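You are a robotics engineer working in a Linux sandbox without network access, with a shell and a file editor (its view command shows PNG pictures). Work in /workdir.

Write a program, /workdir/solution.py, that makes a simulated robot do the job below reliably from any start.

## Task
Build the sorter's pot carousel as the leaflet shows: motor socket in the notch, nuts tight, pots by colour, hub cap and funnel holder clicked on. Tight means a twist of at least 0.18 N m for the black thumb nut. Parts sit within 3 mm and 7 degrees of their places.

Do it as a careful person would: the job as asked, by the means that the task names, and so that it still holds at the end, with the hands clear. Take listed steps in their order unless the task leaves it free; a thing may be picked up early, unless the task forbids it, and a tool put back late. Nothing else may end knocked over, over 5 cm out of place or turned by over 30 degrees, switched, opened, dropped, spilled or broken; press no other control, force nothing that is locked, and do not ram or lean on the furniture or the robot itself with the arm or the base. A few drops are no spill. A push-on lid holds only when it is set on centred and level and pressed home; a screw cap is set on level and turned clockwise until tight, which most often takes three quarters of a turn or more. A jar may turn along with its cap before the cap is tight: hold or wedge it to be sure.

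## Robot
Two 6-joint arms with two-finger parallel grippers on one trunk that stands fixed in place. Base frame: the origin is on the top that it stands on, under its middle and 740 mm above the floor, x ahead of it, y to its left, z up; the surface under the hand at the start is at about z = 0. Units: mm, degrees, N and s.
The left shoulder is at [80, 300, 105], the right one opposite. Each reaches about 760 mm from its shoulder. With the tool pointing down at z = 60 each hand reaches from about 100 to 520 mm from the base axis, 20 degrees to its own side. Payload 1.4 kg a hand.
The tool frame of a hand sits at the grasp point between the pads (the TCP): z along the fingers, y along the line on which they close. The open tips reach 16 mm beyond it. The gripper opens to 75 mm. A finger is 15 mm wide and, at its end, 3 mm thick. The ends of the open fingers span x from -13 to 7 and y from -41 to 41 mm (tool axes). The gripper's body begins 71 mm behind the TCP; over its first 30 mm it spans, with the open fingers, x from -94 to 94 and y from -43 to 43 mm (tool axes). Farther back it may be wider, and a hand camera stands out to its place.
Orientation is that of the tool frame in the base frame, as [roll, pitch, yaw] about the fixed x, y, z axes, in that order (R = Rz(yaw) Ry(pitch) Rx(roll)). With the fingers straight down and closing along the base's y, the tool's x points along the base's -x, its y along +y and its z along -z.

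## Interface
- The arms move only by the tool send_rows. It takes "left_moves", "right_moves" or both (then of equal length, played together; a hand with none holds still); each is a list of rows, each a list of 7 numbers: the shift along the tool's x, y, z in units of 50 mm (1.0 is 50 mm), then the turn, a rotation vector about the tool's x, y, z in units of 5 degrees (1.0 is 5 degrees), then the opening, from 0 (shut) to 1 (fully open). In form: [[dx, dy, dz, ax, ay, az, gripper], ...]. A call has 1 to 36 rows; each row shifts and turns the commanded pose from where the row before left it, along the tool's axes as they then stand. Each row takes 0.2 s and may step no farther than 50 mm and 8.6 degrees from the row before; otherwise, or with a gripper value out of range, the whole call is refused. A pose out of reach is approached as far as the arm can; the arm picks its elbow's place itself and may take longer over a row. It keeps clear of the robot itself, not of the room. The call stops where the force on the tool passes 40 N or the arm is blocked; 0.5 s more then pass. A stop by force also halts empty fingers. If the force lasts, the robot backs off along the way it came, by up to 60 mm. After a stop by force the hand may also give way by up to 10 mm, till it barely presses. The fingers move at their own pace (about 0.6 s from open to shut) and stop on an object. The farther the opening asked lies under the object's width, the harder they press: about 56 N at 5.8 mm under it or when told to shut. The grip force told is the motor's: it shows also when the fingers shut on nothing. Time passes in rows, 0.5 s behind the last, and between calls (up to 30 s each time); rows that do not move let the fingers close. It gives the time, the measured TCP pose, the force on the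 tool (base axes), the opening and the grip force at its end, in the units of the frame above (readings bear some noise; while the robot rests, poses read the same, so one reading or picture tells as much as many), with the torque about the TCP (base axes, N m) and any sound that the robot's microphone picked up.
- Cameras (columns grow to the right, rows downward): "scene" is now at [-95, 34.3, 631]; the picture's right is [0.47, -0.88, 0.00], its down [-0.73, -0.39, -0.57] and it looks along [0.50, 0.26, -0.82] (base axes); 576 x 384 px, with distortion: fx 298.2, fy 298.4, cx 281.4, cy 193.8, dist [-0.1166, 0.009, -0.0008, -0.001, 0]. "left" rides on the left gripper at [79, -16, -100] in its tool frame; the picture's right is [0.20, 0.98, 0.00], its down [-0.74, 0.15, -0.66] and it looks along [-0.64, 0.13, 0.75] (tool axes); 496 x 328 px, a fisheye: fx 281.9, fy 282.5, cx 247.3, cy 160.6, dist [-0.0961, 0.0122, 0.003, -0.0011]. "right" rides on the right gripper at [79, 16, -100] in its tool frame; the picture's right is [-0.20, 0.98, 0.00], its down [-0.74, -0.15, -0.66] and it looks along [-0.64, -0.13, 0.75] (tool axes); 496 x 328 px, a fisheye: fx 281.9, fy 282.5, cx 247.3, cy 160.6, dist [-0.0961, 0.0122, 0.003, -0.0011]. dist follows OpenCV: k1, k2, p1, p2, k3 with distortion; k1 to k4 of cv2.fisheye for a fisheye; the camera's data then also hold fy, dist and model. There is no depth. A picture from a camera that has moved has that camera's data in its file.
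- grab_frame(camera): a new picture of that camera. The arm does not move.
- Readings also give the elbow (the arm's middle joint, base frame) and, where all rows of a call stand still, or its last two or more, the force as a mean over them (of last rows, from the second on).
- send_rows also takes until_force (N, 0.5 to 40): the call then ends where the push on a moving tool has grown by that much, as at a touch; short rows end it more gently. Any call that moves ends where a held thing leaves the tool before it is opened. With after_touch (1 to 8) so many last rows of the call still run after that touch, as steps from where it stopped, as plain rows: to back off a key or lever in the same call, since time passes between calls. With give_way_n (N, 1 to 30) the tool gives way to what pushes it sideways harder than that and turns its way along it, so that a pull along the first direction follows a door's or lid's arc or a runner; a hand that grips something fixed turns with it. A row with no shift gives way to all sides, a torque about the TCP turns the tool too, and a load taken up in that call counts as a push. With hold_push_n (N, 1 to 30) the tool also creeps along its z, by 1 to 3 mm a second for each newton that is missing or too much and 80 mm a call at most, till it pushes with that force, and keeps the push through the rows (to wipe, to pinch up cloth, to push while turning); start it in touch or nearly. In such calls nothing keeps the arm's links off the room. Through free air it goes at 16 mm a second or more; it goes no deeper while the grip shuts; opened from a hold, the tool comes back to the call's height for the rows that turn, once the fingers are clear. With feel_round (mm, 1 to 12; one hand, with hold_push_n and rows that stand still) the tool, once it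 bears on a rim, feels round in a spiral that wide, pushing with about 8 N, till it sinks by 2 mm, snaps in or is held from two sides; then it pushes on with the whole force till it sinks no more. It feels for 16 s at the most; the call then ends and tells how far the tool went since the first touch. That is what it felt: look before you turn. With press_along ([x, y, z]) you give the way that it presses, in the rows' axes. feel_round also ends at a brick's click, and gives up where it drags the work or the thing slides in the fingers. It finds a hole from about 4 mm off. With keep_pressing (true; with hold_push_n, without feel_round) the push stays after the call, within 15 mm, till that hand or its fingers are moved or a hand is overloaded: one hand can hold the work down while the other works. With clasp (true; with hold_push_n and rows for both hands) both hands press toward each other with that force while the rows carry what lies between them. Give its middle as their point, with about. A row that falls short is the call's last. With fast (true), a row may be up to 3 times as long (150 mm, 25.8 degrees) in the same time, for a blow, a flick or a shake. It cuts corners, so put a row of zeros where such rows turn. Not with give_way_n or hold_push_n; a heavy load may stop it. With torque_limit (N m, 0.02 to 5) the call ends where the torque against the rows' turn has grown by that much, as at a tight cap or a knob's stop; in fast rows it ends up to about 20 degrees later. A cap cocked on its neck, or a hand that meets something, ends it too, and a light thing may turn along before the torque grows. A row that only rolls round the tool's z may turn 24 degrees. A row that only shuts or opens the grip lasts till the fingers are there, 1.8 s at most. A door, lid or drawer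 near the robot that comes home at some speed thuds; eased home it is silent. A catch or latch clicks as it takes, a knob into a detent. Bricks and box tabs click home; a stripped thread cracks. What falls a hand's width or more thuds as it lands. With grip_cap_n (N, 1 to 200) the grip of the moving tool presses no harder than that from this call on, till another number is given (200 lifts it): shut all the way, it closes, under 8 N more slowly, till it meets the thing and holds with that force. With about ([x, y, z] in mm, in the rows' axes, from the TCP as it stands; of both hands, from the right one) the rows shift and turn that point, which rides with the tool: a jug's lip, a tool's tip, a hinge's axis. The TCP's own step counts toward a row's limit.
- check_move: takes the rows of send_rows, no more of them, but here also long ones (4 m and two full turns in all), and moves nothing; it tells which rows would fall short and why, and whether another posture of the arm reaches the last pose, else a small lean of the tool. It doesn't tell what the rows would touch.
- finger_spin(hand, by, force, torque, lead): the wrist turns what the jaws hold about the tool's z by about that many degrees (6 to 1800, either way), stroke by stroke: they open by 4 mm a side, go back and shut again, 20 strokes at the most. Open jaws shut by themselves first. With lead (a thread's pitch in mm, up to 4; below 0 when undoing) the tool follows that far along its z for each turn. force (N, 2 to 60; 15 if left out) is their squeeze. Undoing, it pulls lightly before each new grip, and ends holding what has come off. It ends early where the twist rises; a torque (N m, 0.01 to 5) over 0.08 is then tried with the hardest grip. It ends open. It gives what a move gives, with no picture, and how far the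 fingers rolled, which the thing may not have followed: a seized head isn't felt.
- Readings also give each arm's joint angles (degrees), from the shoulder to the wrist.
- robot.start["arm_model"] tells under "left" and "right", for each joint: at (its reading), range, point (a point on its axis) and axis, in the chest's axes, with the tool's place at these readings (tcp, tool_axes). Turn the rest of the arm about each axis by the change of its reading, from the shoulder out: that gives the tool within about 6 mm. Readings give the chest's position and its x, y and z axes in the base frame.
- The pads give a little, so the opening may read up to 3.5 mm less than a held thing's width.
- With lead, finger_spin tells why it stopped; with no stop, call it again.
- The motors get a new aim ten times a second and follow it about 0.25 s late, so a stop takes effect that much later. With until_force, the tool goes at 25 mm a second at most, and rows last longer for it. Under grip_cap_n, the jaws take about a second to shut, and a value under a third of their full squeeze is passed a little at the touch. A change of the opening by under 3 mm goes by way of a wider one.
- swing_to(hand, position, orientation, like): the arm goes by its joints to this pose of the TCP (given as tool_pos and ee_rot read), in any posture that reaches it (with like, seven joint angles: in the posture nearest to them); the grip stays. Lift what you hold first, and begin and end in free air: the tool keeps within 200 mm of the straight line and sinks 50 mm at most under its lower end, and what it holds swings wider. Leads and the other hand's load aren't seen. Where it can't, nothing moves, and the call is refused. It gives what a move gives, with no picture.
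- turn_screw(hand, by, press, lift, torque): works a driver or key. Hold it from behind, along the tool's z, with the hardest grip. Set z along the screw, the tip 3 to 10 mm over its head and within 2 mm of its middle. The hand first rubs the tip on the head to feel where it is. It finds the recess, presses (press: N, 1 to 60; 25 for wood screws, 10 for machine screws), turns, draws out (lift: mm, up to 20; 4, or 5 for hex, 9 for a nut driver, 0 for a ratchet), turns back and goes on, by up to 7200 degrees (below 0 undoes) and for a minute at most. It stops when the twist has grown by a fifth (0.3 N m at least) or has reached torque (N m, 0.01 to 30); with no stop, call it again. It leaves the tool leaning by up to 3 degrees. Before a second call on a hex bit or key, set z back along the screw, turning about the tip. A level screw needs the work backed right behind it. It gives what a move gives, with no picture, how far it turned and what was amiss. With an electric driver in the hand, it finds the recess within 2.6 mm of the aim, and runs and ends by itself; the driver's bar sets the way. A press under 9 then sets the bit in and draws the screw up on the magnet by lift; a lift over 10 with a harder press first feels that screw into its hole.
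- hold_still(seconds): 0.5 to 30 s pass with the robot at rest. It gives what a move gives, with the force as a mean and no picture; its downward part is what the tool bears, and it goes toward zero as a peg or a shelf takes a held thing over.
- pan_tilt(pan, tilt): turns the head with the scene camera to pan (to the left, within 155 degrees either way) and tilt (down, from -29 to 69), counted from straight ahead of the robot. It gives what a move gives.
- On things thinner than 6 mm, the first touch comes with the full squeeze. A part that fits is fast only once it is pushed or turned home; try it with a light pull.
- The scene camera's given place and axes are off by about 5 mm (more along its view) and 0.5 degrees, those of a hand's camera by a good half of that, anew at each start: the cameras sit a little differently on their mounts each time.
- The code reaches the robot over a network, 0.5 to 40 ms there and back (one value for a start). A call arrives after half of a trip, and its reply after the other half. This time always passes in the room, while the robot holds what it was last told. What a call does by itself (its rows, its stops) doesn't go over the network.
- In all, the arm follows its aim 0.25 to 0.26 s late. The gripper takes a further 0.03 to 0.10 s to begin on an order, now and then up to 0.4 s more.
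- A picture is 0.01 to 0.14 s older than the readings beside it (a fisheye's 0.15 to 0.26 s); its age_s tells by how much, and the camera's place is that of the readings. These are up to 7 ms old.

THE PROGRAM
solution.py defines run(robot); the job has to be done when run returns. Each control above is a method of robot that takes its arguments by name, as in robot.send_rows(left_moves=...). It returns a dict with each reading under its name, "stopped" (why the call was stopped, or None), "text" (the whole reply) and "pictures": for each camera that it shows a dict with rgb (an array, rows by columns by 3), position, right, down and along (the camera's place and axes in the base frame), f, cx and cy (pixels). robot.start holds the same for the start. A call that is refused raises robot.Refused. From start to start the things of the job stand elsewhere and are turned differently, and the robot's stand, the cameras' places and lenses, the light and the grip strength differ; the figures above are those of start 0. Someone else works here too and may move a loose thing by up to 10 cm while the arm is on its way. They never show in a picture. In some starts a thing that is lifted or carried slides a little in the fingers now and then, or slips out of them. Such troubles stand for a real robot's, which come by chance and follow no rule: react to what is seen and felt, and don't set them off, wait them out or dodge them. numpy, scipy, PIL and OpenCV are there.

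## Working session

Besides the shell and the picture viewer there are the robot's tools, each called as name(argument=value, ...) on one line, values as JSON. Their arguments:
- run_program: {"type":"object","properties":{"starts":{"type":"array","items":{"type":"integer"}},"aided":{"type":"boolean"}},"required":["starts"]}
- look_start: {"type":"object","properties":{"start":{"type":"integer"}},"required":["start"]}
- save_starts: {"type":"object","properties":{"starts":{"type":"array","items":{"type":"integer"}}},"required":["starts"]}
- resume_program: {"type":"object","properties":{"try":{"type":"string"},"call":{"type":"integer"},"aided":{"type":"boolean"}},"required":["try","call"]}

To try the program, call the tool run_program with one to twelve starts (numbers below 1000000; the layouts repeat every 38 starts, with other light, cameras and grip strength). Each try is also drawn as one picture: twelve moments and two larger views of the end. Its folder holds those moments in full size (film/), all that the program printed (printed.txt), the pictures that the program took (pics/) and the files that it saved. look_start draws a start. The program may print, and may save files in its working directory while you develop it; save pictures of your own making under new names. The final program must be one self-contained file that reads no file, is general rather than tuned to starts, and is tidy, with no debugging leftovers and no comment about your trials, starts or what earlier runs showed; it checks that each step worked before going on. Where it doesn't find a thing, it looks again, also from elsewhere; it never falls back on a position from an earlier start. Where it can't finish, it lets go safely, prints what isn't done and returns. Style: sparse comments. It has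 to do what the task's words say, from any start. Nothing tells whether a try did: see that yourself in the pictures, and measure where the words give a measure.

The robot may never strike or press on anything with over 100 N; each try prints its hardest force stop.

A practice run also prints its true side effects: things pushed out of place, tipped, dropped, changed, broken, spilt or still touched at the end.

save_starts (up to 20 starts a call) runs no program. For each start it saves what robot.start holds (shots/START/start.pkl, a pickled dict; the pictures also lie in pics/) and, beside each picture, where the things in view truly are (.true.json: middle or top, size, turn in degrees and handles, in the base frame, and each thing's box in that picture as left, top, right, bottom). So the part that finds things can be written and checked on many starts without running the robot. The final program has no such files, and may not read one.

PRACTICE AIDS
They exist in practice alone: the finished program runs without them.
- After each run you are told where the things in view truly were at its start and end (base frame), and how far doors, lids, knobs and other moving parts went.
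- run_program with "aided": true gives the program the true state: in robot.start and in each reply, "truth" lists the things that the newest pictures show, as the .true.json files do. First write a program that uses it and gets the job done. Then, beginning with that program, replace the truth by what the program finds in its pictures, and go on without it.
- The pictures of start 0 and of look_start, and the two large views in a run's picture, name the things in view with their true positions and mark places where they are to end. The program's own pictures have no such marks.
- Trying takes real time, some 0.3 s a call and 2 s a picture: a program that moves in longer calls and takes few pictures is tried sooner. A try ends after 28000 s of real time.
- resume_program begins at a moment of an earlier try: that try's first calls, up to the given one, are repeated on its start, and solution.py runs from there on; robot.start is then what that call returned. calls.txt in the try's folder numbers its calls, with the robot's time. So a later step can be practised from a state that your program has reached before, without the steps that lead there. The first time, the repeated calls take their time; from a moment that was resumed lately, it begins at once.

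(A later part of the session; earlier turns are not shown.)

```bash
cd /workdir; cat prog/30_view.py prog/40_world.py
```

```text
# ---------------------------------------------------------------- pictures

HUES = {'teal': (178, 22, 0.15, 0.4), 'orange': (20, 12, 0.45, 0.75), 'red': (357, 16, 0.35, 0.65), 'yellow': (47, 12, 0.45, 0.75),
        'green': (125, 30, 0.2, 0.5), 'blue': (222, 18, 0.4, 0.7), 'brass': (44, 14, 0.2, 0.85)}


def sample(image, uv):
    flat = uv.reshape(-1, 1, 2) if uv.ndim == 2 else uv.reshape(-1, uv.shape[-2], 2)
    if flat.size == 0:
        return np.zeros(uv.shape[:-1] + image.shape[2:])
    out = cv2.remap(image, flat.astype(np.float32), None, cv2.INTER_LINEAR, borderMode=cv2.BORDER_REPLICATE)
    return out.reshape(uv.shape[:-1] + image.shape[2:])


def cast(scene, rays):
    """Distance, paint, normal and number of the first shape that each ray meets; all in the camera's axes."""
    dist, normal = np.full(len(rays), 1e4), np.zeros((len(rays), 3))
    paint, which = np.zeros(len(rays), int), np.full(len(rays), -1)
    for k, (shape, T) in enumerate(scene):
        d, face = shape.cast(-T[:3, 3] @ T[:3, :3], rays @ T[:3, :3])
        hit = np.flatnonzero(d < dist)
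        dist[hit], paint[hit], which[hit] = d[hit], shape.paint[face[hit]], k
        normal[hit] = shape.normal[face[hit]] @ T[:3, :3].T
    return dist, paint, normal, which


class View:
    def __init__(self, camera, data, posture):
        self.camera, self.posture, self.rgb = camera, posture, np.ascontiguousarray(data['rgb'])
        self.h, self.w = self.rgb.shape[:2]
        self.f = np.array([data['f'], data.get('fy', data['f'])], float)
        self.c = np.array([data['cx'], data['cy']], float)
        self.dist, self.fisheye = np.array(data.get('dist', np.zeros(5)), float), data.get('model') == 'fisheye'
        u, _, vt = np.linalg.svd(np.array([data['right'], data['down'], data['along']], float).T)
        self.told = frame(u @ vt, data['position'])
        rgb = cv2.GaussianBlur(self.rgb.astype(np.float32), (0, 0), 0.6)
        self.img = rgb / max(np.percentile(rgb.max(2), 80), 20).astype(np.float32)
        y = self.img @ np.float32([0.3, 0.5, 0.2])
        self.tone = np.dstack([y, (self.img[..., 0] - y) * 0.9, (self.img[..., 2] - y) * 0.9])
        self.hsv = cv2.cvtColor(self.img + np.float32(0.02), cv2.COLOR_RGB2HSV)
        self.open = np.ones((self.h, self.w), np.float32)
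        if self.fisheye:
            self.open[norm(np.dstack(np.mgrid[:self.h, :self.w][::-1]) - self.c, axis=2) > 262] = 0
        self.keys = {}

    def pixels(self, P):
        """Pixels of points in the camera's axes."""
        x, y, z, k = P[..., 0], P[..., 1], P[..., 2], self.dist
        if self.fisheye:
            r = np.hypot(x, y) + 1e-9
            t = np.arctan2(r, z)
            s = np.minimum(t, 1.45) ** 2
            g = t * (1 + s * (k[0] + s * (k[1] + s * (k[2] + s * k[3])))) / r
            return np.stack([x * g, y * g], -1) * self.f + self.c
        x, y = x / np.maximum(z, 0.01), y / np.maximum(z, 0.01)
        s = np.minimum(x * x + y * y, 3.0)
        g = 1 + s * (k[0] + s * (k[1] + s * k[4]))
        return np.stack([x * g + 2 * k[2] * x * y + k[3] * (s + 2 * x * x),
                         y * g + 2 * k[3] * x * y + k[2] * (s + 2 * y * y)], -1) * self.f + self.c

    def rays(self, uv):
        target = (np.asarray(uv, float) - self.c) / self.f
        v = target.copy()
        for _ in range(8):
            r = norm(v, axis=-1, keepdims=True) + 1e-9
            d = np.concatenate([v / r * np.sin(r), np.cos(r)] if self.fisheye else [v, np.ones_like(r)], -1)
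            v = v + 1.15 * (target - (self.pixels(d) - self.c) / self.f)
        return unit(d)

    def shows(self, uv, rim=3):
        inside = np.all((uv > rim) & (uv < (self.w - 1 - rim, self.h - 1 - rim)), -1)
        return inside & (sample(self.open, np.clip(uv, -9, 999)) > 0.9)

    def key(self, paint):
        """How much each pixel looks like the paint, 0 to 1; None for a paint with no colour of its own."""
        if paint not in self.keys:
            h, s, v = np.moveaxis(self.hsv, 2, 0)
            key = None
            if paint in HUES:
                hue, width, pale, full = HUES[paint]
                key = ramp(np.abs(wrap(h - hue)), 1.3 * width, 0.7 * width) * ramp(s, pale, full)
            elif paint == 'black':
                r, g, b = np.moveaxis(self.img, 2, 0)
                light = np.maximum(r, g)
                around = np.clip(1.15 * cv2.morphologyEx(light, cv2.MORPH_CLOSE, np.ones((61, 61))), 0.3, 1)
                key = ramp(light / around, 0.66, 0.3) * ramp(r - b, 0.2, 0.1) * ramp(np.maximum(g - r, (b - r) / 2), 0.24, 0.15)
            elif paint == 'dark':
                key = ramp(v, 0.85, 0.25)
            self.keys[paint] = None if key is None else key.astype(np.float32)
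        return self.keys[paint]

    def outline(self, shape, T, others=(), most=300):
        """Points on the edges of a shape that should show here: place, direction, and the paints to either side."""
        eye = inv(T)[:3, 3]
        front = shape.facing(eye)[shape.sides]
        e = np.flatnonzero((front[:, 0] != front[:, 1]) | (shape.sharp & front[:, 0]))
        A, B = shape.ends[e, 0], shape.ends[e, 1]
        mid = (A + B) / 2 - eye
        run = np.r_[0, np.cumsum(norm(np.cross(B - A, mid), axis=1) / (mid * mid).sum(1) * self.f[0])]
        at = np.arange(0.7, run[-1], np.clip(run[-1] / most / 3, 1.5, 12))
        k = np.searchsorted(run, at) - 1
        P, along = A[k] + (B - A)[k] * ((at - run[k]) / np.diff(run)[k])[:, None], unit(B - A)[k]
        C = apply(T, P)
        ok = self.shows(self.pixels(C)) & (C[:, 2] > 10)
        P, C, along = P[ok], C[ok], along[ok]
        ray = unit(C)
        across = unit(np.cross(ray, along @ T[:3, :3].T)) / self.f[0]
        hits = cast([(shape, T), *others], np.vstack([ray + across * s for s in (-0.03, 0.03, -1.2, 1.2)]))
        dist, paint, normal, which = (a.reshape(4, len(P), *a.shape[1:]) for a in hits)
        dist = dist - norm(C, axis=1)
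        ok = (np.abs(dist[:2].min(0)) < 1.2) & (dist[2:].min(0) > -12) & ((paint[0] != paint[1]) | (paint[2] == paint[3]))
        for a, b in ((0, 1), (2, 3)):
            apart = (which[a] != which[b]) & (paint[a] == PAINTS.index('plain'))
            ok &= (paint[a] != paint[b]) | apart | ((normal[a] * normal[b]).sum(1) < 0.8)
        ok = np.flatnonzero(ok)
        ok = ok[::max(1, round(len(ok) / most))]
        return P[ok], along[ok], paint[2:].T[ok]

    def traces(self, T, P, along):
        """Pixels of edge points, the edges' normals, and the slopes along these with a twist of the shape."""
        C = apply(T, P)
        uv = self.pixels(C)
        D = np.stack([(self.pixels(C + 0.01 * T[:3, k]) - uv) / 0.01 for k in range(3)], 2)
        n = unit(np.einsum('nij,nj->ni', D, along))[:, ::-1] * (-1, 1)
        g = np.einsum('ni,nij->nj', n, D)
        return uv, n, np.c_[g, np.radians(np.cross(P, g))]

    def contrasts(self, paints):
        """For each coloured paint on just one side of edge points: its key, those points, and that side."""
        for p in np.unique(paints):
            side = (paints[:, 0] == p).astype(float) - (paints[:, 1] == p)
            if self.key(PAINTS[p]) is not None and side.any():
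                yield self.key(PAINTS[p]), side != 0, side[side != 0]

    def match(self, uv, n, paints, sigma):
        """Offsets along the normals to the likeliest edges, their strengths, and which of them have a colour."""
        reach = int(2.5 * sigma) + 2
        s = np.arange(-2 * reach - 6, 2 * reach + 7) / 2
        line, beside = uv[:, None] + s[:, None] * n[:, None], n[:, None, ::-1] * (-1, 1)
        tone = sum(sample(self.tone, line + beside * k) for k in (-1.0, 0.0, 1.0)) / 3
        power = norm(tone[:, 8:-4] - tone[:, 4:-8], axis=2)
        gate, keyed = np.zeros(power.shape), np.zeros(len(n), bool)
        for key, m, side in self.contrasts(paints):
            k = sample(key, line[m])
            change = (k[:, 1:-11] + k[:, 3:-9] - k[:, 9:-3] - k[:, 11:-1]) / 2 * side[:, None]
            gate[m], keyed = np.maximum(gate[m], ramp(change, 0.05, 0.4)), keyed | m
        gate[~keyed] = 1
        peak = (power[:, 1:-1] >= power[:, :-2]) & (power[:, 1:-1] > power[:, 2:]) & self.shows(line[:, 7:-7], 1)
        value = (power / (power + 0.1) * gate * ramp(power, 0.015, 0.04))[:, 1:-1] * peak
        i, k = np.arange(len(n)), np.argmax(value * np.exp(-0.5 * (s[7:-7] / (sigma + 1)) ** 2), 1)
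        a, b, c = power[i, k], power[i, k + 1], power[i, k + 2]
        return s[k + 7] + 0.25 * np.clip((c - a) / (2 * b - a - c + 1e-6), -1, 1), value[i, k], keyed

    def best_shifts(self, uv, n, paints, spread, count):
        """Shifts in the picture, within a covariance, that lay the edge points on the most contrast."""
        reach = min(3 * np.sqrt(np.diag(spread).max()) + 2, 90)
        step = max(1.0, reach / 18)
        grid = np.dstack(np.meshgrid(*[np.arange(-reach, reach + 0.1, step)] * 2))
        few = slice(None, None, max(1, len(uv) // 130))
        spots, n, paints = grid.reshape(-1, 1, 2) + uv[few], n[few], paints[few]
        gap = n * max(1.5, step)

        def change(image, m):
            image = cv2.GaussianBlur(image, (0, 0), 0.6 * step)
            return sample(image, spots[:, m] - gap[m]) - sample(image, spots[:, m] + gap[m])

        power = norm(change(self.tone, slice(None)), axis=2)
        value = 0.3 * power / (power + 0.15)
        for key, m, side in self.contrasts(paints):
            value[:, m] += change(key, m) * side
        value = (value * self.shows(spots)).mean(1).reshape(grid.shape[:2])
        value = (value - np.median(value)) * np.exp(-0.06 * ((grid @ inv(spread + np.eye(2))) * grid).sum(2))
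        peaks = value >= cv2.dilate(value, np.ones((5, 5)))
        return grid[peaks][np.argsort(-value[peaks])[:count]]

    def refine(self, shape, T, prior, others=(), only=None):
        """Fits a shape's pose to the edges, from a guess with a covariance; None if too little of it shows."""
        def edges(y):
            P, along, paints = self.outline(shape, T @ twist(y), others)
            m = slice(None) if only is None else only(P, paints)
            return P[m], along[m], paints[m]

        first = edges(np.zeros(6))
        if len(first[0]) < 12:
            return None
        uv, n, J = self.traces(T, *first[:2])
        sigma, starts, centre = np.sqrt(((J @ prior) * J).sum(1).mean()), [np.zeros(6)], first[0].mean(0)
        if sigma > 2.5:
            at = self.pixels(apply(T, centre))
            D = np.array([self.pixels(apply(T @ twist(0.01 * e), centre)) - at for e in np.eye(6)]).T / 0.01
            gain = prior @ D.T @ inv(D @ prior @ D.T + 0.1 * np.eye(2))
            starts = [gain @ s for s in self.best_shifts(uv, n, first[2], D @ prior @ D.T, 2)]
            sigma = np.sqrt(((J @ (prior - gain @ D @ prior)) * J).sum(1).mean() + (sigma / 6) ** 2)
        fits = [Fit(self, T, y, prior, edges, np.clip(sigma, 1.2, 7)) for y in starts]
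        return max(fits, key=lambda fit: fit.score - 0.004 * fit.surprise)


class Fit:
    """A pose T in the camera's axes, the information that the picture gives on it, and how well the edges agree."""

    def __init__(self, view, T, y, prior, edges, sigma):
        self.T, self.score, self.surprise, self.count = T, 0.0, 0.0, 0
        for k, s in enumerate(np.r_[np.geomspace(sigma, 1.0, 3 + int(sigma)), 0.8, 0.8]):
            if k % 3 == 0:
                P, along, paints = edges(y)
                if len(P) < 12:
                    return
            uv, n, J = view.traces(T @ twist(y), P, along)
            d, strength, keyed = view.match(uv, n, paints, s)
            w = strength * np.where(keyed, 1, 0.5) / (1 + (d / (0.7 * s)) ** 2) / (0.9 * s) ** 2
            J = np.c_[J, (paints[:, 1] == 0).astype(float) - (paints[:, 0] == 0)]
            H, b = J.T @ (J * w[:, None]), J.T @ (d * w)
            swell = H[:6, 6] / (H[6, 6] + 0.3 ** -2)
            H, b = H[:6, :6] - np.outer(swell, H[6, :6]), b[:6] - swell * b[6]
            step = np.linalg.solve(np.eye(6) + prior @ H, prior @ b - y)
            y = y + step
        hit = ramp(np.abs(d), 1.8, 0.8) * ramp(strength, 0.08, 0.3)
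        self.T, self.H, self.b, self.count = T @ twist(y), H, b - H @ step, len(P)
        self.score = np.average(hit, weights=np.where(keyed, 1, 0.3))
        self.surprise = y @ np.linalg.solve(prior + 1e-6 * np.eye(6), y)


# ---------------------------------------------------------------- the estimate of arms, cameras and parts

PLAY = np.array([0.15, 0.13, 0.13, 0.17, 0.17, 0.22])
OFFSETS = np.array([0.6, 0.7, 0.7, 2.5, 2.0, 2.8])
FLEX = np.array([0, 0.04, 0.03, 0.55, 0.45, 0])


class Trouble(Exception):
    pass


class Lost(Trouble):
    def __init__(self, part):
        super().__init__(f'the {part.name} is not where it was')
        self.part = part


class Node:
    """A pose T from a parent (a node, a hand or None for the room), and six numbers of the state that correct it."""

    def __init__(self, index, name=None, kind=None):
        self.at, self.name, self.kind = slice(index, index + 6), name, kind
        self.parent = self.T = None
        self.sure = False


class World:
    """One Kalman filter: per arm the joints' offsets, flex and play; then the cameras' and the parts' poses."""

    def __init__(self):
        self.arm = {'left': 0, 'right': 18}
        self.cameras = {name: Node(36 + 6 * k) for k, name in enumerate([*SIDE, 'scene'])}
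        self.feet = {'left': Node(54), 'right': Node(60)}
        self.parts = {name: Node(66 + 6 * k, name, kind) for k, (name, kind) in enumerate(KINDS.items())}
        self.x = np.zeros(66 + 6 * len(KINDS))
        self.P = np.zeros((len(self.x),) * 2)
        self.q, self.opening, self.hands, self.sound = {}, {}, list(SIDE), None
        for hand, k in self.arm.items():
            self.x[k + 6:k + 12] = FLEX
            self.P[k:k + 18, k:k + 18] = np.diag(np.r_[OFFSETS, 0.4 * FLEX, PLAY] ** 2)
            self.put(self.feet[hand], shift(60, 300 * SIDE[hand], 0), (10, 8, 5, 0.4, 0.4, 0.01))
            self.x[self.feet[hand].at] = 0, 0, 0, 0, -0.95, 0
            self.put(self.cameras[hand], camera_mount(hand), (1.7, 1.7, 3.3, 0.2, 0.2, 0.2), hand)
        self.put(self.cameras['scene'], np.eye(4), (3.5, 3.5, 7, 0.4, 0.4, 0.4))

    def known(self):
        return [part for part in self.parts.values() if part.T is not None]

    def held(self, hand):
        return next((part for part in self.known() if part.parent == hand), None)

    def put(self, node, T, sigma, parent=None):
        node.T, node.parent = T, parent
        self.x[node.at] = self.P[node.at] = self.P[:, node.at] = 0
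        self.loosen(node, sigma)

    def loosen(self, node, sigma):
        """Adds doubt about a node's pose, along and about its parent's axes."""
        R = np.kron(np.eye(2), node.T[:3, :3])
        self.P[node.at, node.at] += R.T @ np.diag(np.square(sigma)) @ R

    def renewed(self, hand, q):
        """The state's slice for an arm's play, and the share of it that is new once the arm has moved to q."""
        moved = np.abs(q - self.q.get(hand, q))
        fresh = np.minimum(0.5 * np.minimum(np.maximum(moved - 0.08, 0) / 0.6, 1) + moved.max() / 40, 1)
        return slice(self.arm[hand] + 12, self.arm[hand] + 18), fresh

    def read(self, hand, q, opening):
        play, fresh = self.renewed(hand, q)
        keep = np.sqrt(1 - fresh)
        self.x[play] *= keep
        self.P[play] *= keep[:, None]
        self.P[:, play] *= keep
        self.P[play, play] += np.diag(fresh * PLAY ** 2)
        self.q[hand], self.opening[hand] = q, opening

    def errors(self, hand, q):
        """The matrix that gives true minus read joint angles from the state."""
        part, E = self.held(hand), np.zeros((6, len(self.x)))
        torque = gravity(hand, q, part.kind.mass if part else 0.0)
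        E[:, self.arm[hand]:self.arm[hand] + 18] = np.c_[np.eye(6), np.diag(torque), np.eye(6)]
        return E

    def true_joints(self, hand, q=None):
        q = self.q[hand] if q is None else q
        return q + self.errors(hand, q) @ self.x

    def joints(self, hand, T):
        """The readings at which the tool will truly be at T."""
        q, x = ik(hand, inv(self.root(hand)) @ T), self.x.copy()
        if np.isnan(q).any():
            raise Trouble('a pose is out of reach')
        guess = q - self.errors(hand, q) @ x
        play, fresh = self.renewed(hand, guess)
        x[play] *= np.sqrt(1 - fresh)
        return q - self.errors(hand, guess) @ x

    def root(self, hand):
        return self.pose(self.feet[hand]) @ inv(self.feet[hand].T)

    def link(self, node):
        """A node's pose in the room, and its twist for a change of the state."""
        if node is None:
            return np.eye(4), np.zeros((6, len(self.x)))
        if isinstance(node, str):
            E, root = self.errors(node, self.q[node]), self.root(node)
            q = self.q[node] + E @ self.x
            return root @ fk(node, q), self.link(self.feet[node])[1] + adjoint(root) @ jacobian(node, q, 0) @ E
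        T, B = self.link(node.parent)
        T = T @ node.T @ twist(self.x[node.at])
        B[:, node.at] += adjoint(T)
        return T, B

    def pose(self, node):
        if isinstance(node, str):
            return self.root(node) @ fk(node, self.true_joints(node))
        return np.eye(4) if node is None else self.pose(node.parent) @ node.T @ twist(self.x[node.at])

    def between(self, a, b):
        """The pose of b from a, and its twist in b's axes for a change of the state."""
        (A, Ba), (B, Bb) = self.link(a), self.link(b)
        return inv(A) @ B, adjoint(inv(B)) @ (Bb - Ba)

    def attach(self, node, parent, turn=0.0):
        """Gives a node another parent, and may turn its axes about its z."""
        T, B = self.between(parent, node)
        T, B = T @ rz(turn), adjoint(rz(-turn)) @ B
        self.P[node.at] = B @ self.P
        self.P[:, node.at] = self.P @ B.T
        node.T, node.parent, self.x[node.at] = T, parent, 0

    def update(self, a, b, T, H, push=np.zeros(6)):
        """Takes in that b lies at T from a, with the information H."""
        before = self.x.copy()
        for _ in range(3):
            now, B = self.between(a, b)
            PB = self.P @ B.T
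            gain = PB @ inv(np.eye(6) + H @ B @ PB)
            self.x = before + gain @ (H @ (untwist(inv(now) @ T) + B @ (self.x - before)) + push)
        self.P -= gain @ H @ PB.T
        self.P = (self.P + self.P.T) / 2

    def tie(self, a, b, T, sigma):
        """Takes in that b lies at T from a, with these doubts along and about a's axes."""
        R = np.kron(np.eye(2), T[:3, :3])
        self.update(a, b, T, R.T @ np.diag(1 / np.square(sigma)) @ R)

    def centre(self, part, hand, point):
        """Takes in that the shut fingers have brought a point of the part, and its axis, into their middle."""
        T = self.between(hand, part)[0]
        n = T[1, :3]
        J = np.array([np.r_[n, np.radians(np.cross(point, n))] / 0.3, np.r_[0, 0, 0, np.cross((0, 0, 1), n)] / 1.5])
        off = np.array([apply(T, point)[1] / 0.3, np.degrees(n[2]) / 1.5])
        self.update(hand, part, T, J.T @ J, -J.T @ off)

    def camera(self, view):
        node = self.cameras[view.camera]
        if view.camera == 'scene':
            node.T = view.told
        return node

    def family(self, part):
        """A part and all that is mounted on it."""
        return [part] + [p for child in self.known() if child.parent is part for p in self.family(child)]

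    def scene(self, view, without=()):
        """The shapes that may hide things in a view, in its camera's axes."""
        shapes = [(part.kind.shape, self.pose(part)) for part in self.known() if part not in without]
        for hand, (q, opening) in view.posture.items():
            frames = self.root(hand) @ np.array(chain(hand, self.true_joints(hand, q)))
            shapes += [(FINGERS[s], frames[6] @ shift(0, s * opening / 2, 0)) for s in FINGERS] + [(PALM, frames[6])]
            shapes += [(FOOT, self.pose(self.feet[hand])), *zip(LIMBS[:2] if hand == view.camera else LIMBS, frames)]
            shapes += [] if hand == view.camera else [(BRACKET, frames[6])]
        back = inv(self.pose(self.camera(view)))
        return [(shape, back @ T) for shape, T in shapes + [(MAST, np.eye(4))]]

    def view(self, camera, data):
        return View(camera, data, {hand: (self.q[hand], self.opening[hand]) for hand in SIDE})

    def take_in(self, view, node, fit, doubt):
        soften = inv(np.eye(6) + fit.H @ np.diag(np.square(doubt)))
        self.update(self.camera(view), node, fit.T, soften @ fit.H, soften @ fit.b)

    def in_sight(self, view, part):
        T = self.between(self.camera(view), part)[0]
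        return len(view.outline(part.kind.shape, T, self.scene(view, [part]))[0]) > 60

    def see(self, view, part, stray=None, loose=None):
        """Corrects the estimate by a part's edges, if they show in place or where loose may have strayed. Gives a score."""
        T, B = self.between(self.camera(view), part)
        others, loose = self.scene(view, [part]), loose or part
        doubt = np.array([2, 2, 2, 1, 1, 1] if part.kind.rough else [0.15] * 6)
        prior = B @ self.P @ B.T + np.diag(doubt ** 2)
        fit = view.refine(part.kind.shape, T, prior, others)
        score = fit.score if fit and fit.surprise < 30 else 0.0
        if stray is not None and score < 0.8:
            D = B[:, loose.at] @ np.kron(np.eye(2), loose.T[:3, :3]).T * stray
            wide = view.refine(part.kind.shape, T, prior + D @ D.T, others)
            if wide and wide.surprise < 30 and wide.count > 45 and wide.score > max(score + 0.08, 0.58):
                fit, score = wide, wide.score
                self.loosen(loose, stray)
        if score < (0.6 if stray is None else 0.5) or fit.count < 14 + 11 * view.fisheye:
            return 0.0
        self.take_in(view, part, fit, doubt)
        return score

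    def see_fingers(self, view):
        """Finds the camera's true place on the hand from the outline of the open fingers."""
        hand, half = view.camera, self.opening[view.camera] / 2
        pair = joined([(FINGERS[s], shift(0, s * half, 0)) for s in FINGERS])
        T, B = self.between(self.cameras[hand], hand)
        doubt = np.array([0.25, 0.15, 0.25, 0.2, 0.2, 0.2])
        fit = view.refine(pair, T, B @ self.P @ B.T + np.diag(doubt ** 2),
                          only=lambda P, paints: (paints.min(1) == 0) & (P[:, 2] > -34))
        if fit is None or fit.score < 0.7:
            return False
        self.take_in(view, hand, fit, doubt)
        return True
```

```bash
cd /workdir; cat prog/45_find.py
```

```text
# ---------------------------------------------------------------- finding things anywhere

RESTS = {'funnel': [(0, 360), (180, 360), (73.3, 20), (61.6, 20)], 'motor': [(0, 360)]}
BERTHS = {'plate': (-8, 35, 12, 30), 'funnel': (88, -88, 8, 14)}
RIMS = {'leaflet': ([shift(x) @ ry(-63) for x in (500, 520, 540)], rounded(148, 210, 1, 0, 2), ry(90) @ shift(0, 0, -148), [0]),
        'basket': ([shift(0, 0, 80)], rounded(170, 130, 25, 0, 4), shift(0, 0, -80), range(-9, 10, 3)),
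        'tray': ([shift(0, 0, 8)], rounded(140, 145, 12, 0), shift(0, 0, -8), range(-8, 9, 2)),
        'turntable': ([shift(0, 0, 7)], ring(88, 0), shift(0, 0, -7), [0])}


def sort_of(part):
    return part.name.split()[-1]


def blur(image, sigma):
    return cv2.GaussianBlur(image.astype(np.float32), (0, 0), sigma)


def correlate(image, template):
    return cv2.matchTemplate(image.astype(np.float32), template.astype(np.float32), cv2.TM_CCORR)


def resting(shape, T, floor):
    """The pose T, raised or lowered till the shape touches the floor."""
    return shift(0, 0, floor - apply(T, shape.points)[..., 2].min(-1)) @ T


def floor_at(world, p, part=None):
    """The height of what lies under a point, and how far it is from there to a tray's rim."""
    floor, rim = 0.0, 99.0
    for tray in world.known():
        if sort_of(tray) == 'tray':
            at = apply(inv(world.pose(tray)), np.r_[p[:2], 0])[:2]
            outside = (np.abs(at) - (139, 144)).max()
            floor, rim = 4.0 if outside < 0 else floor, min(rim, abs(outside))
            if tray.name == 'white tray' and part and part.name in BERTHS:
                *middle, height, reach = BERTHS[part.name]
                floor = height if norm(at - middle) < reach else floor
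    return floor, rim


def on_level(eye, rays, z):
    return eye + rays * ((z - eye[2]) / np.minimum(rays[..., 2], -1e-3))[..., None]


def edge_chart(world, views, plane, step):
    """All views laid on a plane: its grid, the edges' doubled directions, the saturation, and where any view shows it."""
    grid = np.dstack(np.meshgrid(np.arange(-60, 750, step), np.arange(-900, 901, step), [0.0]))
    total, seen = np.zeros((*grid.shape[:2], 3), np.float32), np.zeros(grid.shape[:2], np.float32)
    for view in views:
        C = apply(inv(world.pose(world.camera(view))) @ plane, grid)
        uv, coarse = view.pixels(C), C[::4, ::4].reshape(-1, 3)
        free = cast(world.scene(view), unit(coarse))[0] > norm(coarse, axis=1) - 25
        free = cv2.resize(free.reshape(C[::4, ::4].shape[:2]).astype(np.float32), C.shape[1::-1])
        shown = view.shows(uv) & (free > 0.95) & (C[..., 2] > 0.3 * norm(C, axis=2))
        tone, saturation = blur(sample(view.tone, np.clip(uv, -9, 999)), 0.7), sample(view.hsv, np.clip(uv, -9, 999))[..., 1]
        gx, gy = cv2.Sobel(tone, -1, 1, 0) / 4, cv2.Sobel(tone, -1, 0, 1) / 4
        power = np.sqrt((gx * gx + gy * gy).sum(2)) + 1e-6
        weight = 1 / power / (power + 0.06)
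        total += np.dstack([(gx * gx - gy * gy).sum(2) * weight, 2 * (gx * gy).sum(2) * weight, saturation]) * shown[..., None]
        seen += shown
    return grid, *np.moveaxis(total / np.maximum(seen, 1)[..., None], 2, 0), np.minimum(seen, 1)


def find_by_rim(world, views, part, allowed, step=3.0):
    """Scores and poses for a thing with no colour of its own, by its rim among the edges."""
    planes, loop, offset, yaws = RIMS[sort_of(part)]
    found, n = [], int(norm(loop, axis=1).max() / step) + 4
    for plane in planes:
        grid, cosine, sine, saturation, seen = edge_chart(world, views, plane, step)
        places = apply(plane, grid + offset[:3, 3])
        coloured = cv2.blur(ramp(saturation, 0.18, 0.32) * seen, (n, n)) / (cv2.blur(seen, (n, n)) + 0.01)
        fitting = allowed(places) * (np.abs(places[..., 2]) < 15) * (1 - 0.6 * ramp(coloured, 0.45, 0.85))
        for yaw in yaws:
            A, sides = apply(rz(yaw), loop)[:, :2] / step, np.zeros((4, 2 * n + 1, 2 * n + 1, 3), np.float32)
            for a, b in zip(A, np.roll(A, 1, 0)):
                x, y = unit(b - a)
                cv2.line(sides[round(np.arctan2(y, x) * 2 / np.pi) % 4], *np.round([a + n, b + n]).astype(int).tolist(),
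                         (y * y - x * x, -2 * x * y, 1))
            scores = []
            for side in sides:
                c, s, shown = (cv2.filter2D(chart, -1, blur(side[..., k], 0.9) / side[..., 2].sum(), borderType=cv2.BORDER_CONSTANT)
                               for k, chart in enumerate((cosine, sine, seen)))
                scores.append((c + s + 0.05) / (0.25 + 0.8 * shown))
            score = (np.mean(scores, 0) + np.min(scores, 0)) / 2 * fitting
            for _ in range(3):
                at = np.unravel_index(np.argmax(score), score.shape)
                found.append((score[at], plane @ shift(*grid[at]) @ rz(yaw) @ offset))
                score[norm(grid - grid[at], axis=2) < 130] = 0
    return sorted(found, key=lambda f: -f[0])


class Patch:
    """A small square picture of a paint's key round a point in the room, less what known things account for."""
    SIZE, MORE = 20, 12

    def __init__(self, world, view, scene, paint, point, reach):
        self.camera, self.paint = world.pose(world.camera(view)), PAINTS.index(paint)
        centre = apply(inv(self.camera), point)
        step = max(reach / norm(centre) / (self.SIZE - 5), 0.5 / view.f[0])
        right = unit(np.cross((0, 1, 0), centre))
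        grid = np.arange(-self.SIZE - self.MORE, self.SIZE + self.MORE + 1) * step
        self.rays = unit(unit(centre) + grid[None, :, None] * right + grid[:, None, None] * np.cross(unit(centre), right))
        uv, self.soft = view.pixels(self.rays), max(1 / (step * view.f[0]), 0.6)
        dist, paints = (a.reshape(uv.shape[:2]) for a in cast(scene, self.rays.reshape(-1, 3))[:2])
        taken = cv2.dilate((paints == self.paint).astype(np.uint8), np.ones((3, 3)), iterations=int(2 * self.soft + 1))
        self.valid = view.shows(uv) & (dist > norm(centre) - 0.5 * reach) & (taken == 0)
        self.key = sample(view.key(paint), np.clip(uv, -9, 999)) * self.valid

    def match(self, shape, T, slide):
        """How well the shape's paint covers the key, slid by up to so many cells; its share in sight; the ray there."""
        rays = self.rays[self.MORE:-self.MORE, self.MORE:-self.MORE]
        dist, paints = cast([(shape, inv(self.camera) @ T)], rays.reshape(-1, 3))[:2]
        painted = (paints == self.paint).reshape(rays.shape[:2])
        model, around = blur(painted, self.soft), 0.5 + 0.5 * (blur(painted, 2 + self.soft) > 0.04)
        cut = slice(self.MORE - slide, len(self.key) - self.MORE + slide)
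        key, valid = self.key[cut, cut], self.valid[cut, cut]
        both, shown = correlate(key, model), np.maximum(correlate(valid, model ** 2), 0) + 1e-3
        share = shown / ((model ** 2).sum() + 0.01)
        score = both / np.sqrt(shown * (np.maximum(correlate(key ** 2, around), 0) + 1e-3)) * ramp(both / shown, 0.1, 0.45)
        i, j = np.unravel_index(np.argmax(score * ramp(share, 0.1, 0.6)), score.shape)
        ray = self.camera[:3, :3] @ self.rays[self.SIZE + self.MORE - slide + i, self.SIZE + self.MORE - slide + j]
        return score[i, j], min(share[i, j], 1.0), ray


def blobs(view, camera, scene, paint, height, reach, allowed):
    """Points at a height in the room where a paint stands out on about the right scale, and nothing known explains it."""
    key = blur(view.key(paint) * view.open, 0.8)
    uv = 2 * np.argwhere(key[::2, ::2] > 0.25)[:, ::-1]
    uv, sums = uv[::1 + len(uv) // 6000], cv2.integral(key)
    rays = view.rays(uv)
    points = on_level(camera[:3, 3], rays @ camera[:3, :3].T, height)
    away, (dist, paints) = norm(points - camera[:3, 3], axis=1), cast(scene, rays)[:2]

    def mean(radius):
        (u0, v0), (u1, v1) = (np.clip(uv + s * (radius * view.f[0] / away + 1)[:, None], 0, (view.w, view.h)).astype(int).T for s in (-1, 1))
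        return (sums[v1, u1] - sums[v0, u1] - sums[v1, u0] + sums[v0, u0]) / np.maximum((u1 - u0) * (v1 - v0), 1)

    worth = key[uv[:, 1], uv[:, 0]] * (mean(0.5 * reach) - mean(1.8 * reach)) / (mean(0.5 * reach) + 0.1)
    worth *= allowed(points) & (dist > away - reach / 2) & (paints != PAINTS.index(paint))
    for _ in range(8):
        if worth.max(initial=0) > 0.1:
            yield points[np.argmax(worth)]
            worth[norm(points - points[np.argmax(worth)], axis=1) < max(reach, 25)] = 0


def find_by_paint(world, views, part, shape, allowed):
    """Scores and poses for a coloured part: tries its ways to rest on each blob, then checks them in all views."""
    paint, found = part.kind.paint, []
    painted = shape.faces[shape.paint == PAINTS.index(paint)].reshape(-1, 3)
    anchor = (painted.min(0) + painted.max(0)) / 2
    reach = norm(painted - anchor, axis=1).max()
    step = {0: 360, 1: 12, 2: 12}.get(part.kind.turns)
    rests = [resting(shape, rz(yaw) @ ry(lean) @ shift(*-anchor), 0)
             for lean, step in RESTS.get(part.name, [(0, step)]) for yaw in range(0, 360 // (part.kind.turns or 1), step)]
    height = np.mean([apply(T, anchor)[2] for T in rests])
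    scenes = [world.scene(view, world.family(part)) for view in views]
    for view, scene in zip(views, scenes):
        camera = world.pose(world.camera(view))
        for seed in blobs(view, camera, scene, paint, height + 2, reach, allowed):
            patch, eye, matches = Patch(world, view, scene, paint, seed, reach), camera[:3, 3], []
            for T in rests:
                at = apply(T, anchor)
                floor = floor_at(world, on_level(eye, seed - eye, at[2] + 6), part)[0]
                score, share, ray = patch.match(shape, shift(*on_level(eye, seed - eye, at[2] + floor) - at) @ T, Patch.MORE)
                floor = floor_at(world, on_level(eye, ray, at[2] + 6), part)[0]
                matches.append((score * ramp(share, 0.1, 0.6), shift(*on_level(eye, ray, at[2] + floor) - at) @ T))
            found += sorted(matches, key=lambda f: -f[0])[:5]
    checked = []
    for first, T in distinct(sorted(found, key=lambda f: -f[0])[:60])[:12]:
        score, share = np.array([Patch(world, view, scene, paint, apply(T, anchor), reach).match(shape, T, 5)[:2]
                                 for view, scene in zip(views, scenes)]).T
        checked.append(((first * 0.5 + score @ share ** 2) / (0.55 + share @ share), T))
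    return sorted(checked, key=lambda f: -f[0])


def distinct(found):
    kept = []
    for score, T in found:
        if all(norm(untwist(inv(other) @ T)) > 11 for _, other in kept):
            kept.append((score, T))
    return kept


def doubts(world, part, T):
    """How far off a part that was found may be: it lies flat unless it is at a tray's rim or stands on a point."""
    rim = floor_at(world, apply(T, part.kind.shape.middle), part)[1]
    loose = not part.kind.rough and part.name != 'base' and rim < part.kind.shape.radius + 8
    lean = 10 if loose else 5 if part.name == 'funnel' else 0.3
    return np.array([9, 9, 6 if part.name == 'leaflet' else 3 if loose else 0.7, lean, lean, 3 if part.kind.rough else 9])


def find(world, views, part, near=None, barred=(), least=1.28):
    """Looks for a part all over the views, or near a point, and enters it in the estimate. Tells whether it is there."""
    def allowed(P):
        ok = (P[..., 0] > -40) & (P[..., 0] < 660) & (np.hypot(P[..., 0] - 60, np.abs(P[..., 1]) - 300) < 680)
        if near is not None:
            ok &= norm(P[..., :2] - near[:2], axis=-1) < 170
        for p, radius in barred:
            ok &= norm(P[..., :2] - p[:2], axis=-1) > radius
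        return ok

    family = world.family(part)
    shape = joined([(p.kind.shape, np.eye(4) if p is part else world.between(part, p)[0]) for p in family])
    if part.kind.paint:
        found = distinct([f for f in find_by_paint(world, views, part, shape, allowed) if f[0] > 0.5])[:5]
    else:
        found = [f for f in find_by_rim(world, views, part, allowed)[:1] if f[0] > 0.3]
    if part.name == 'turntable':
        found = [(score + 0.25, shift(0, 0, floor_at(world, T[:3, 3])[0]) @ T) for score, T in found]
    if part.name in ('turntable', 'motor'):
        found = [(score, T @ rz(yaw)) for score, T in found[:2] for yaw in range(0, 90, 10)]
    best = (0.0, None)
    for score, T in found:
        R, fits = np.kron(np.eye(2), T[:3, :3]), []
        for view in views:
            camera = world.pose(world.camera(view))
            fit = view.refine(shape, inv(camera) @ T, R.T @ np.diag(np.square(doubts(world, part, T) * 0.6)) @ R,
                              world.scene(view, family))
            fits += [(fit.count, fit.score, camera @ fit.T)] if fit and fit.count else []
        total = score + sum(count * value for count, value, _ in fits) / (sum(f[0] for f in fits) + 10)
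        if total > best[0]:
            best = total, T
            count, value, fitted = max(fits, key=lambda f: f[0] * f[1] ** 3, default=(0, 0, T))
            if value > 0.6:
                best = total, shift(*fitted[:2, 3] - T[:2, 3], 0) @ T @ rz(heading(inv(T) @ fitted) if part.kind.turns else 0)
    total, T = best
    if total < least:
        return False
    if part.T is not None and part.name == 'motor':
        T = T @ rz(90 * np.round(heading(inv(T) @ world.pose(part)) / 90))
    world.put(part, T, doubts(world, part, T))
    for view in views:
        world.see(view, part)
    return True


def survey(world, views, names):
    """Finds things in the given order: the big ones come first, as they hide and carry the small ones."""
    for name in names:
        part, plate = world.parts[name], world.parts['plate']
        trays = [(world.pose(p)[:3, 3], 255) for p in world.known() if sort_of(p) == 'tray' and p is not part]
        near = world.pose(plate)[:3, 3] if name == 'white tray' and plate.T is not None else None
        large = part.kind.rough
        find(world, views, part, near, trays if large and name != 'leaflet' else (), 1.0 if large else 1.28)


def label_votes(world, view, motor):
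    """For the motor's four sides: how surely the pale label, which is over the socket, shows there or does not."""
    x, z = (a.ravel() for a in np.meshgrid(np.arange(-12, 13, 2.0), np.arange(14, 27, 1.5)))
    band, rim = np.c_[x, np.full(len(x), -21.3), z], np.c_[x, np.full((len(x), 2), (-21.3, 35))]
    votes = np.zeros(4)
    for k in range(4):
        T = world.between(world.camera(view), motor)[0] @ rz(90 * k)
        C = apply(T, np.vstack([band, rim]))
        clear = view.shows(view.pixels(C)) & (cast(world.scene(view), unit(C))[0] > norm(C, axis=1) - 3)
        light = np.median(sample(view.img, np.clip(view.pixels(C), -9, 999)).max(1).reshape(2, -1), 1)
        facing = T[:3, 1] @ unit(C[0])
        weight = ramp(facing, 0.15, 0.33) * ramp(16 * facing * view.f[0] / norm(C[0]), 2.5, 5) * (clear.mean() > 0.85)
        votes[k] = weight * np.clip((light[0] / (light[1] + 0.01) - 0.49) / 0.045, -4, 4)
    return votes
```

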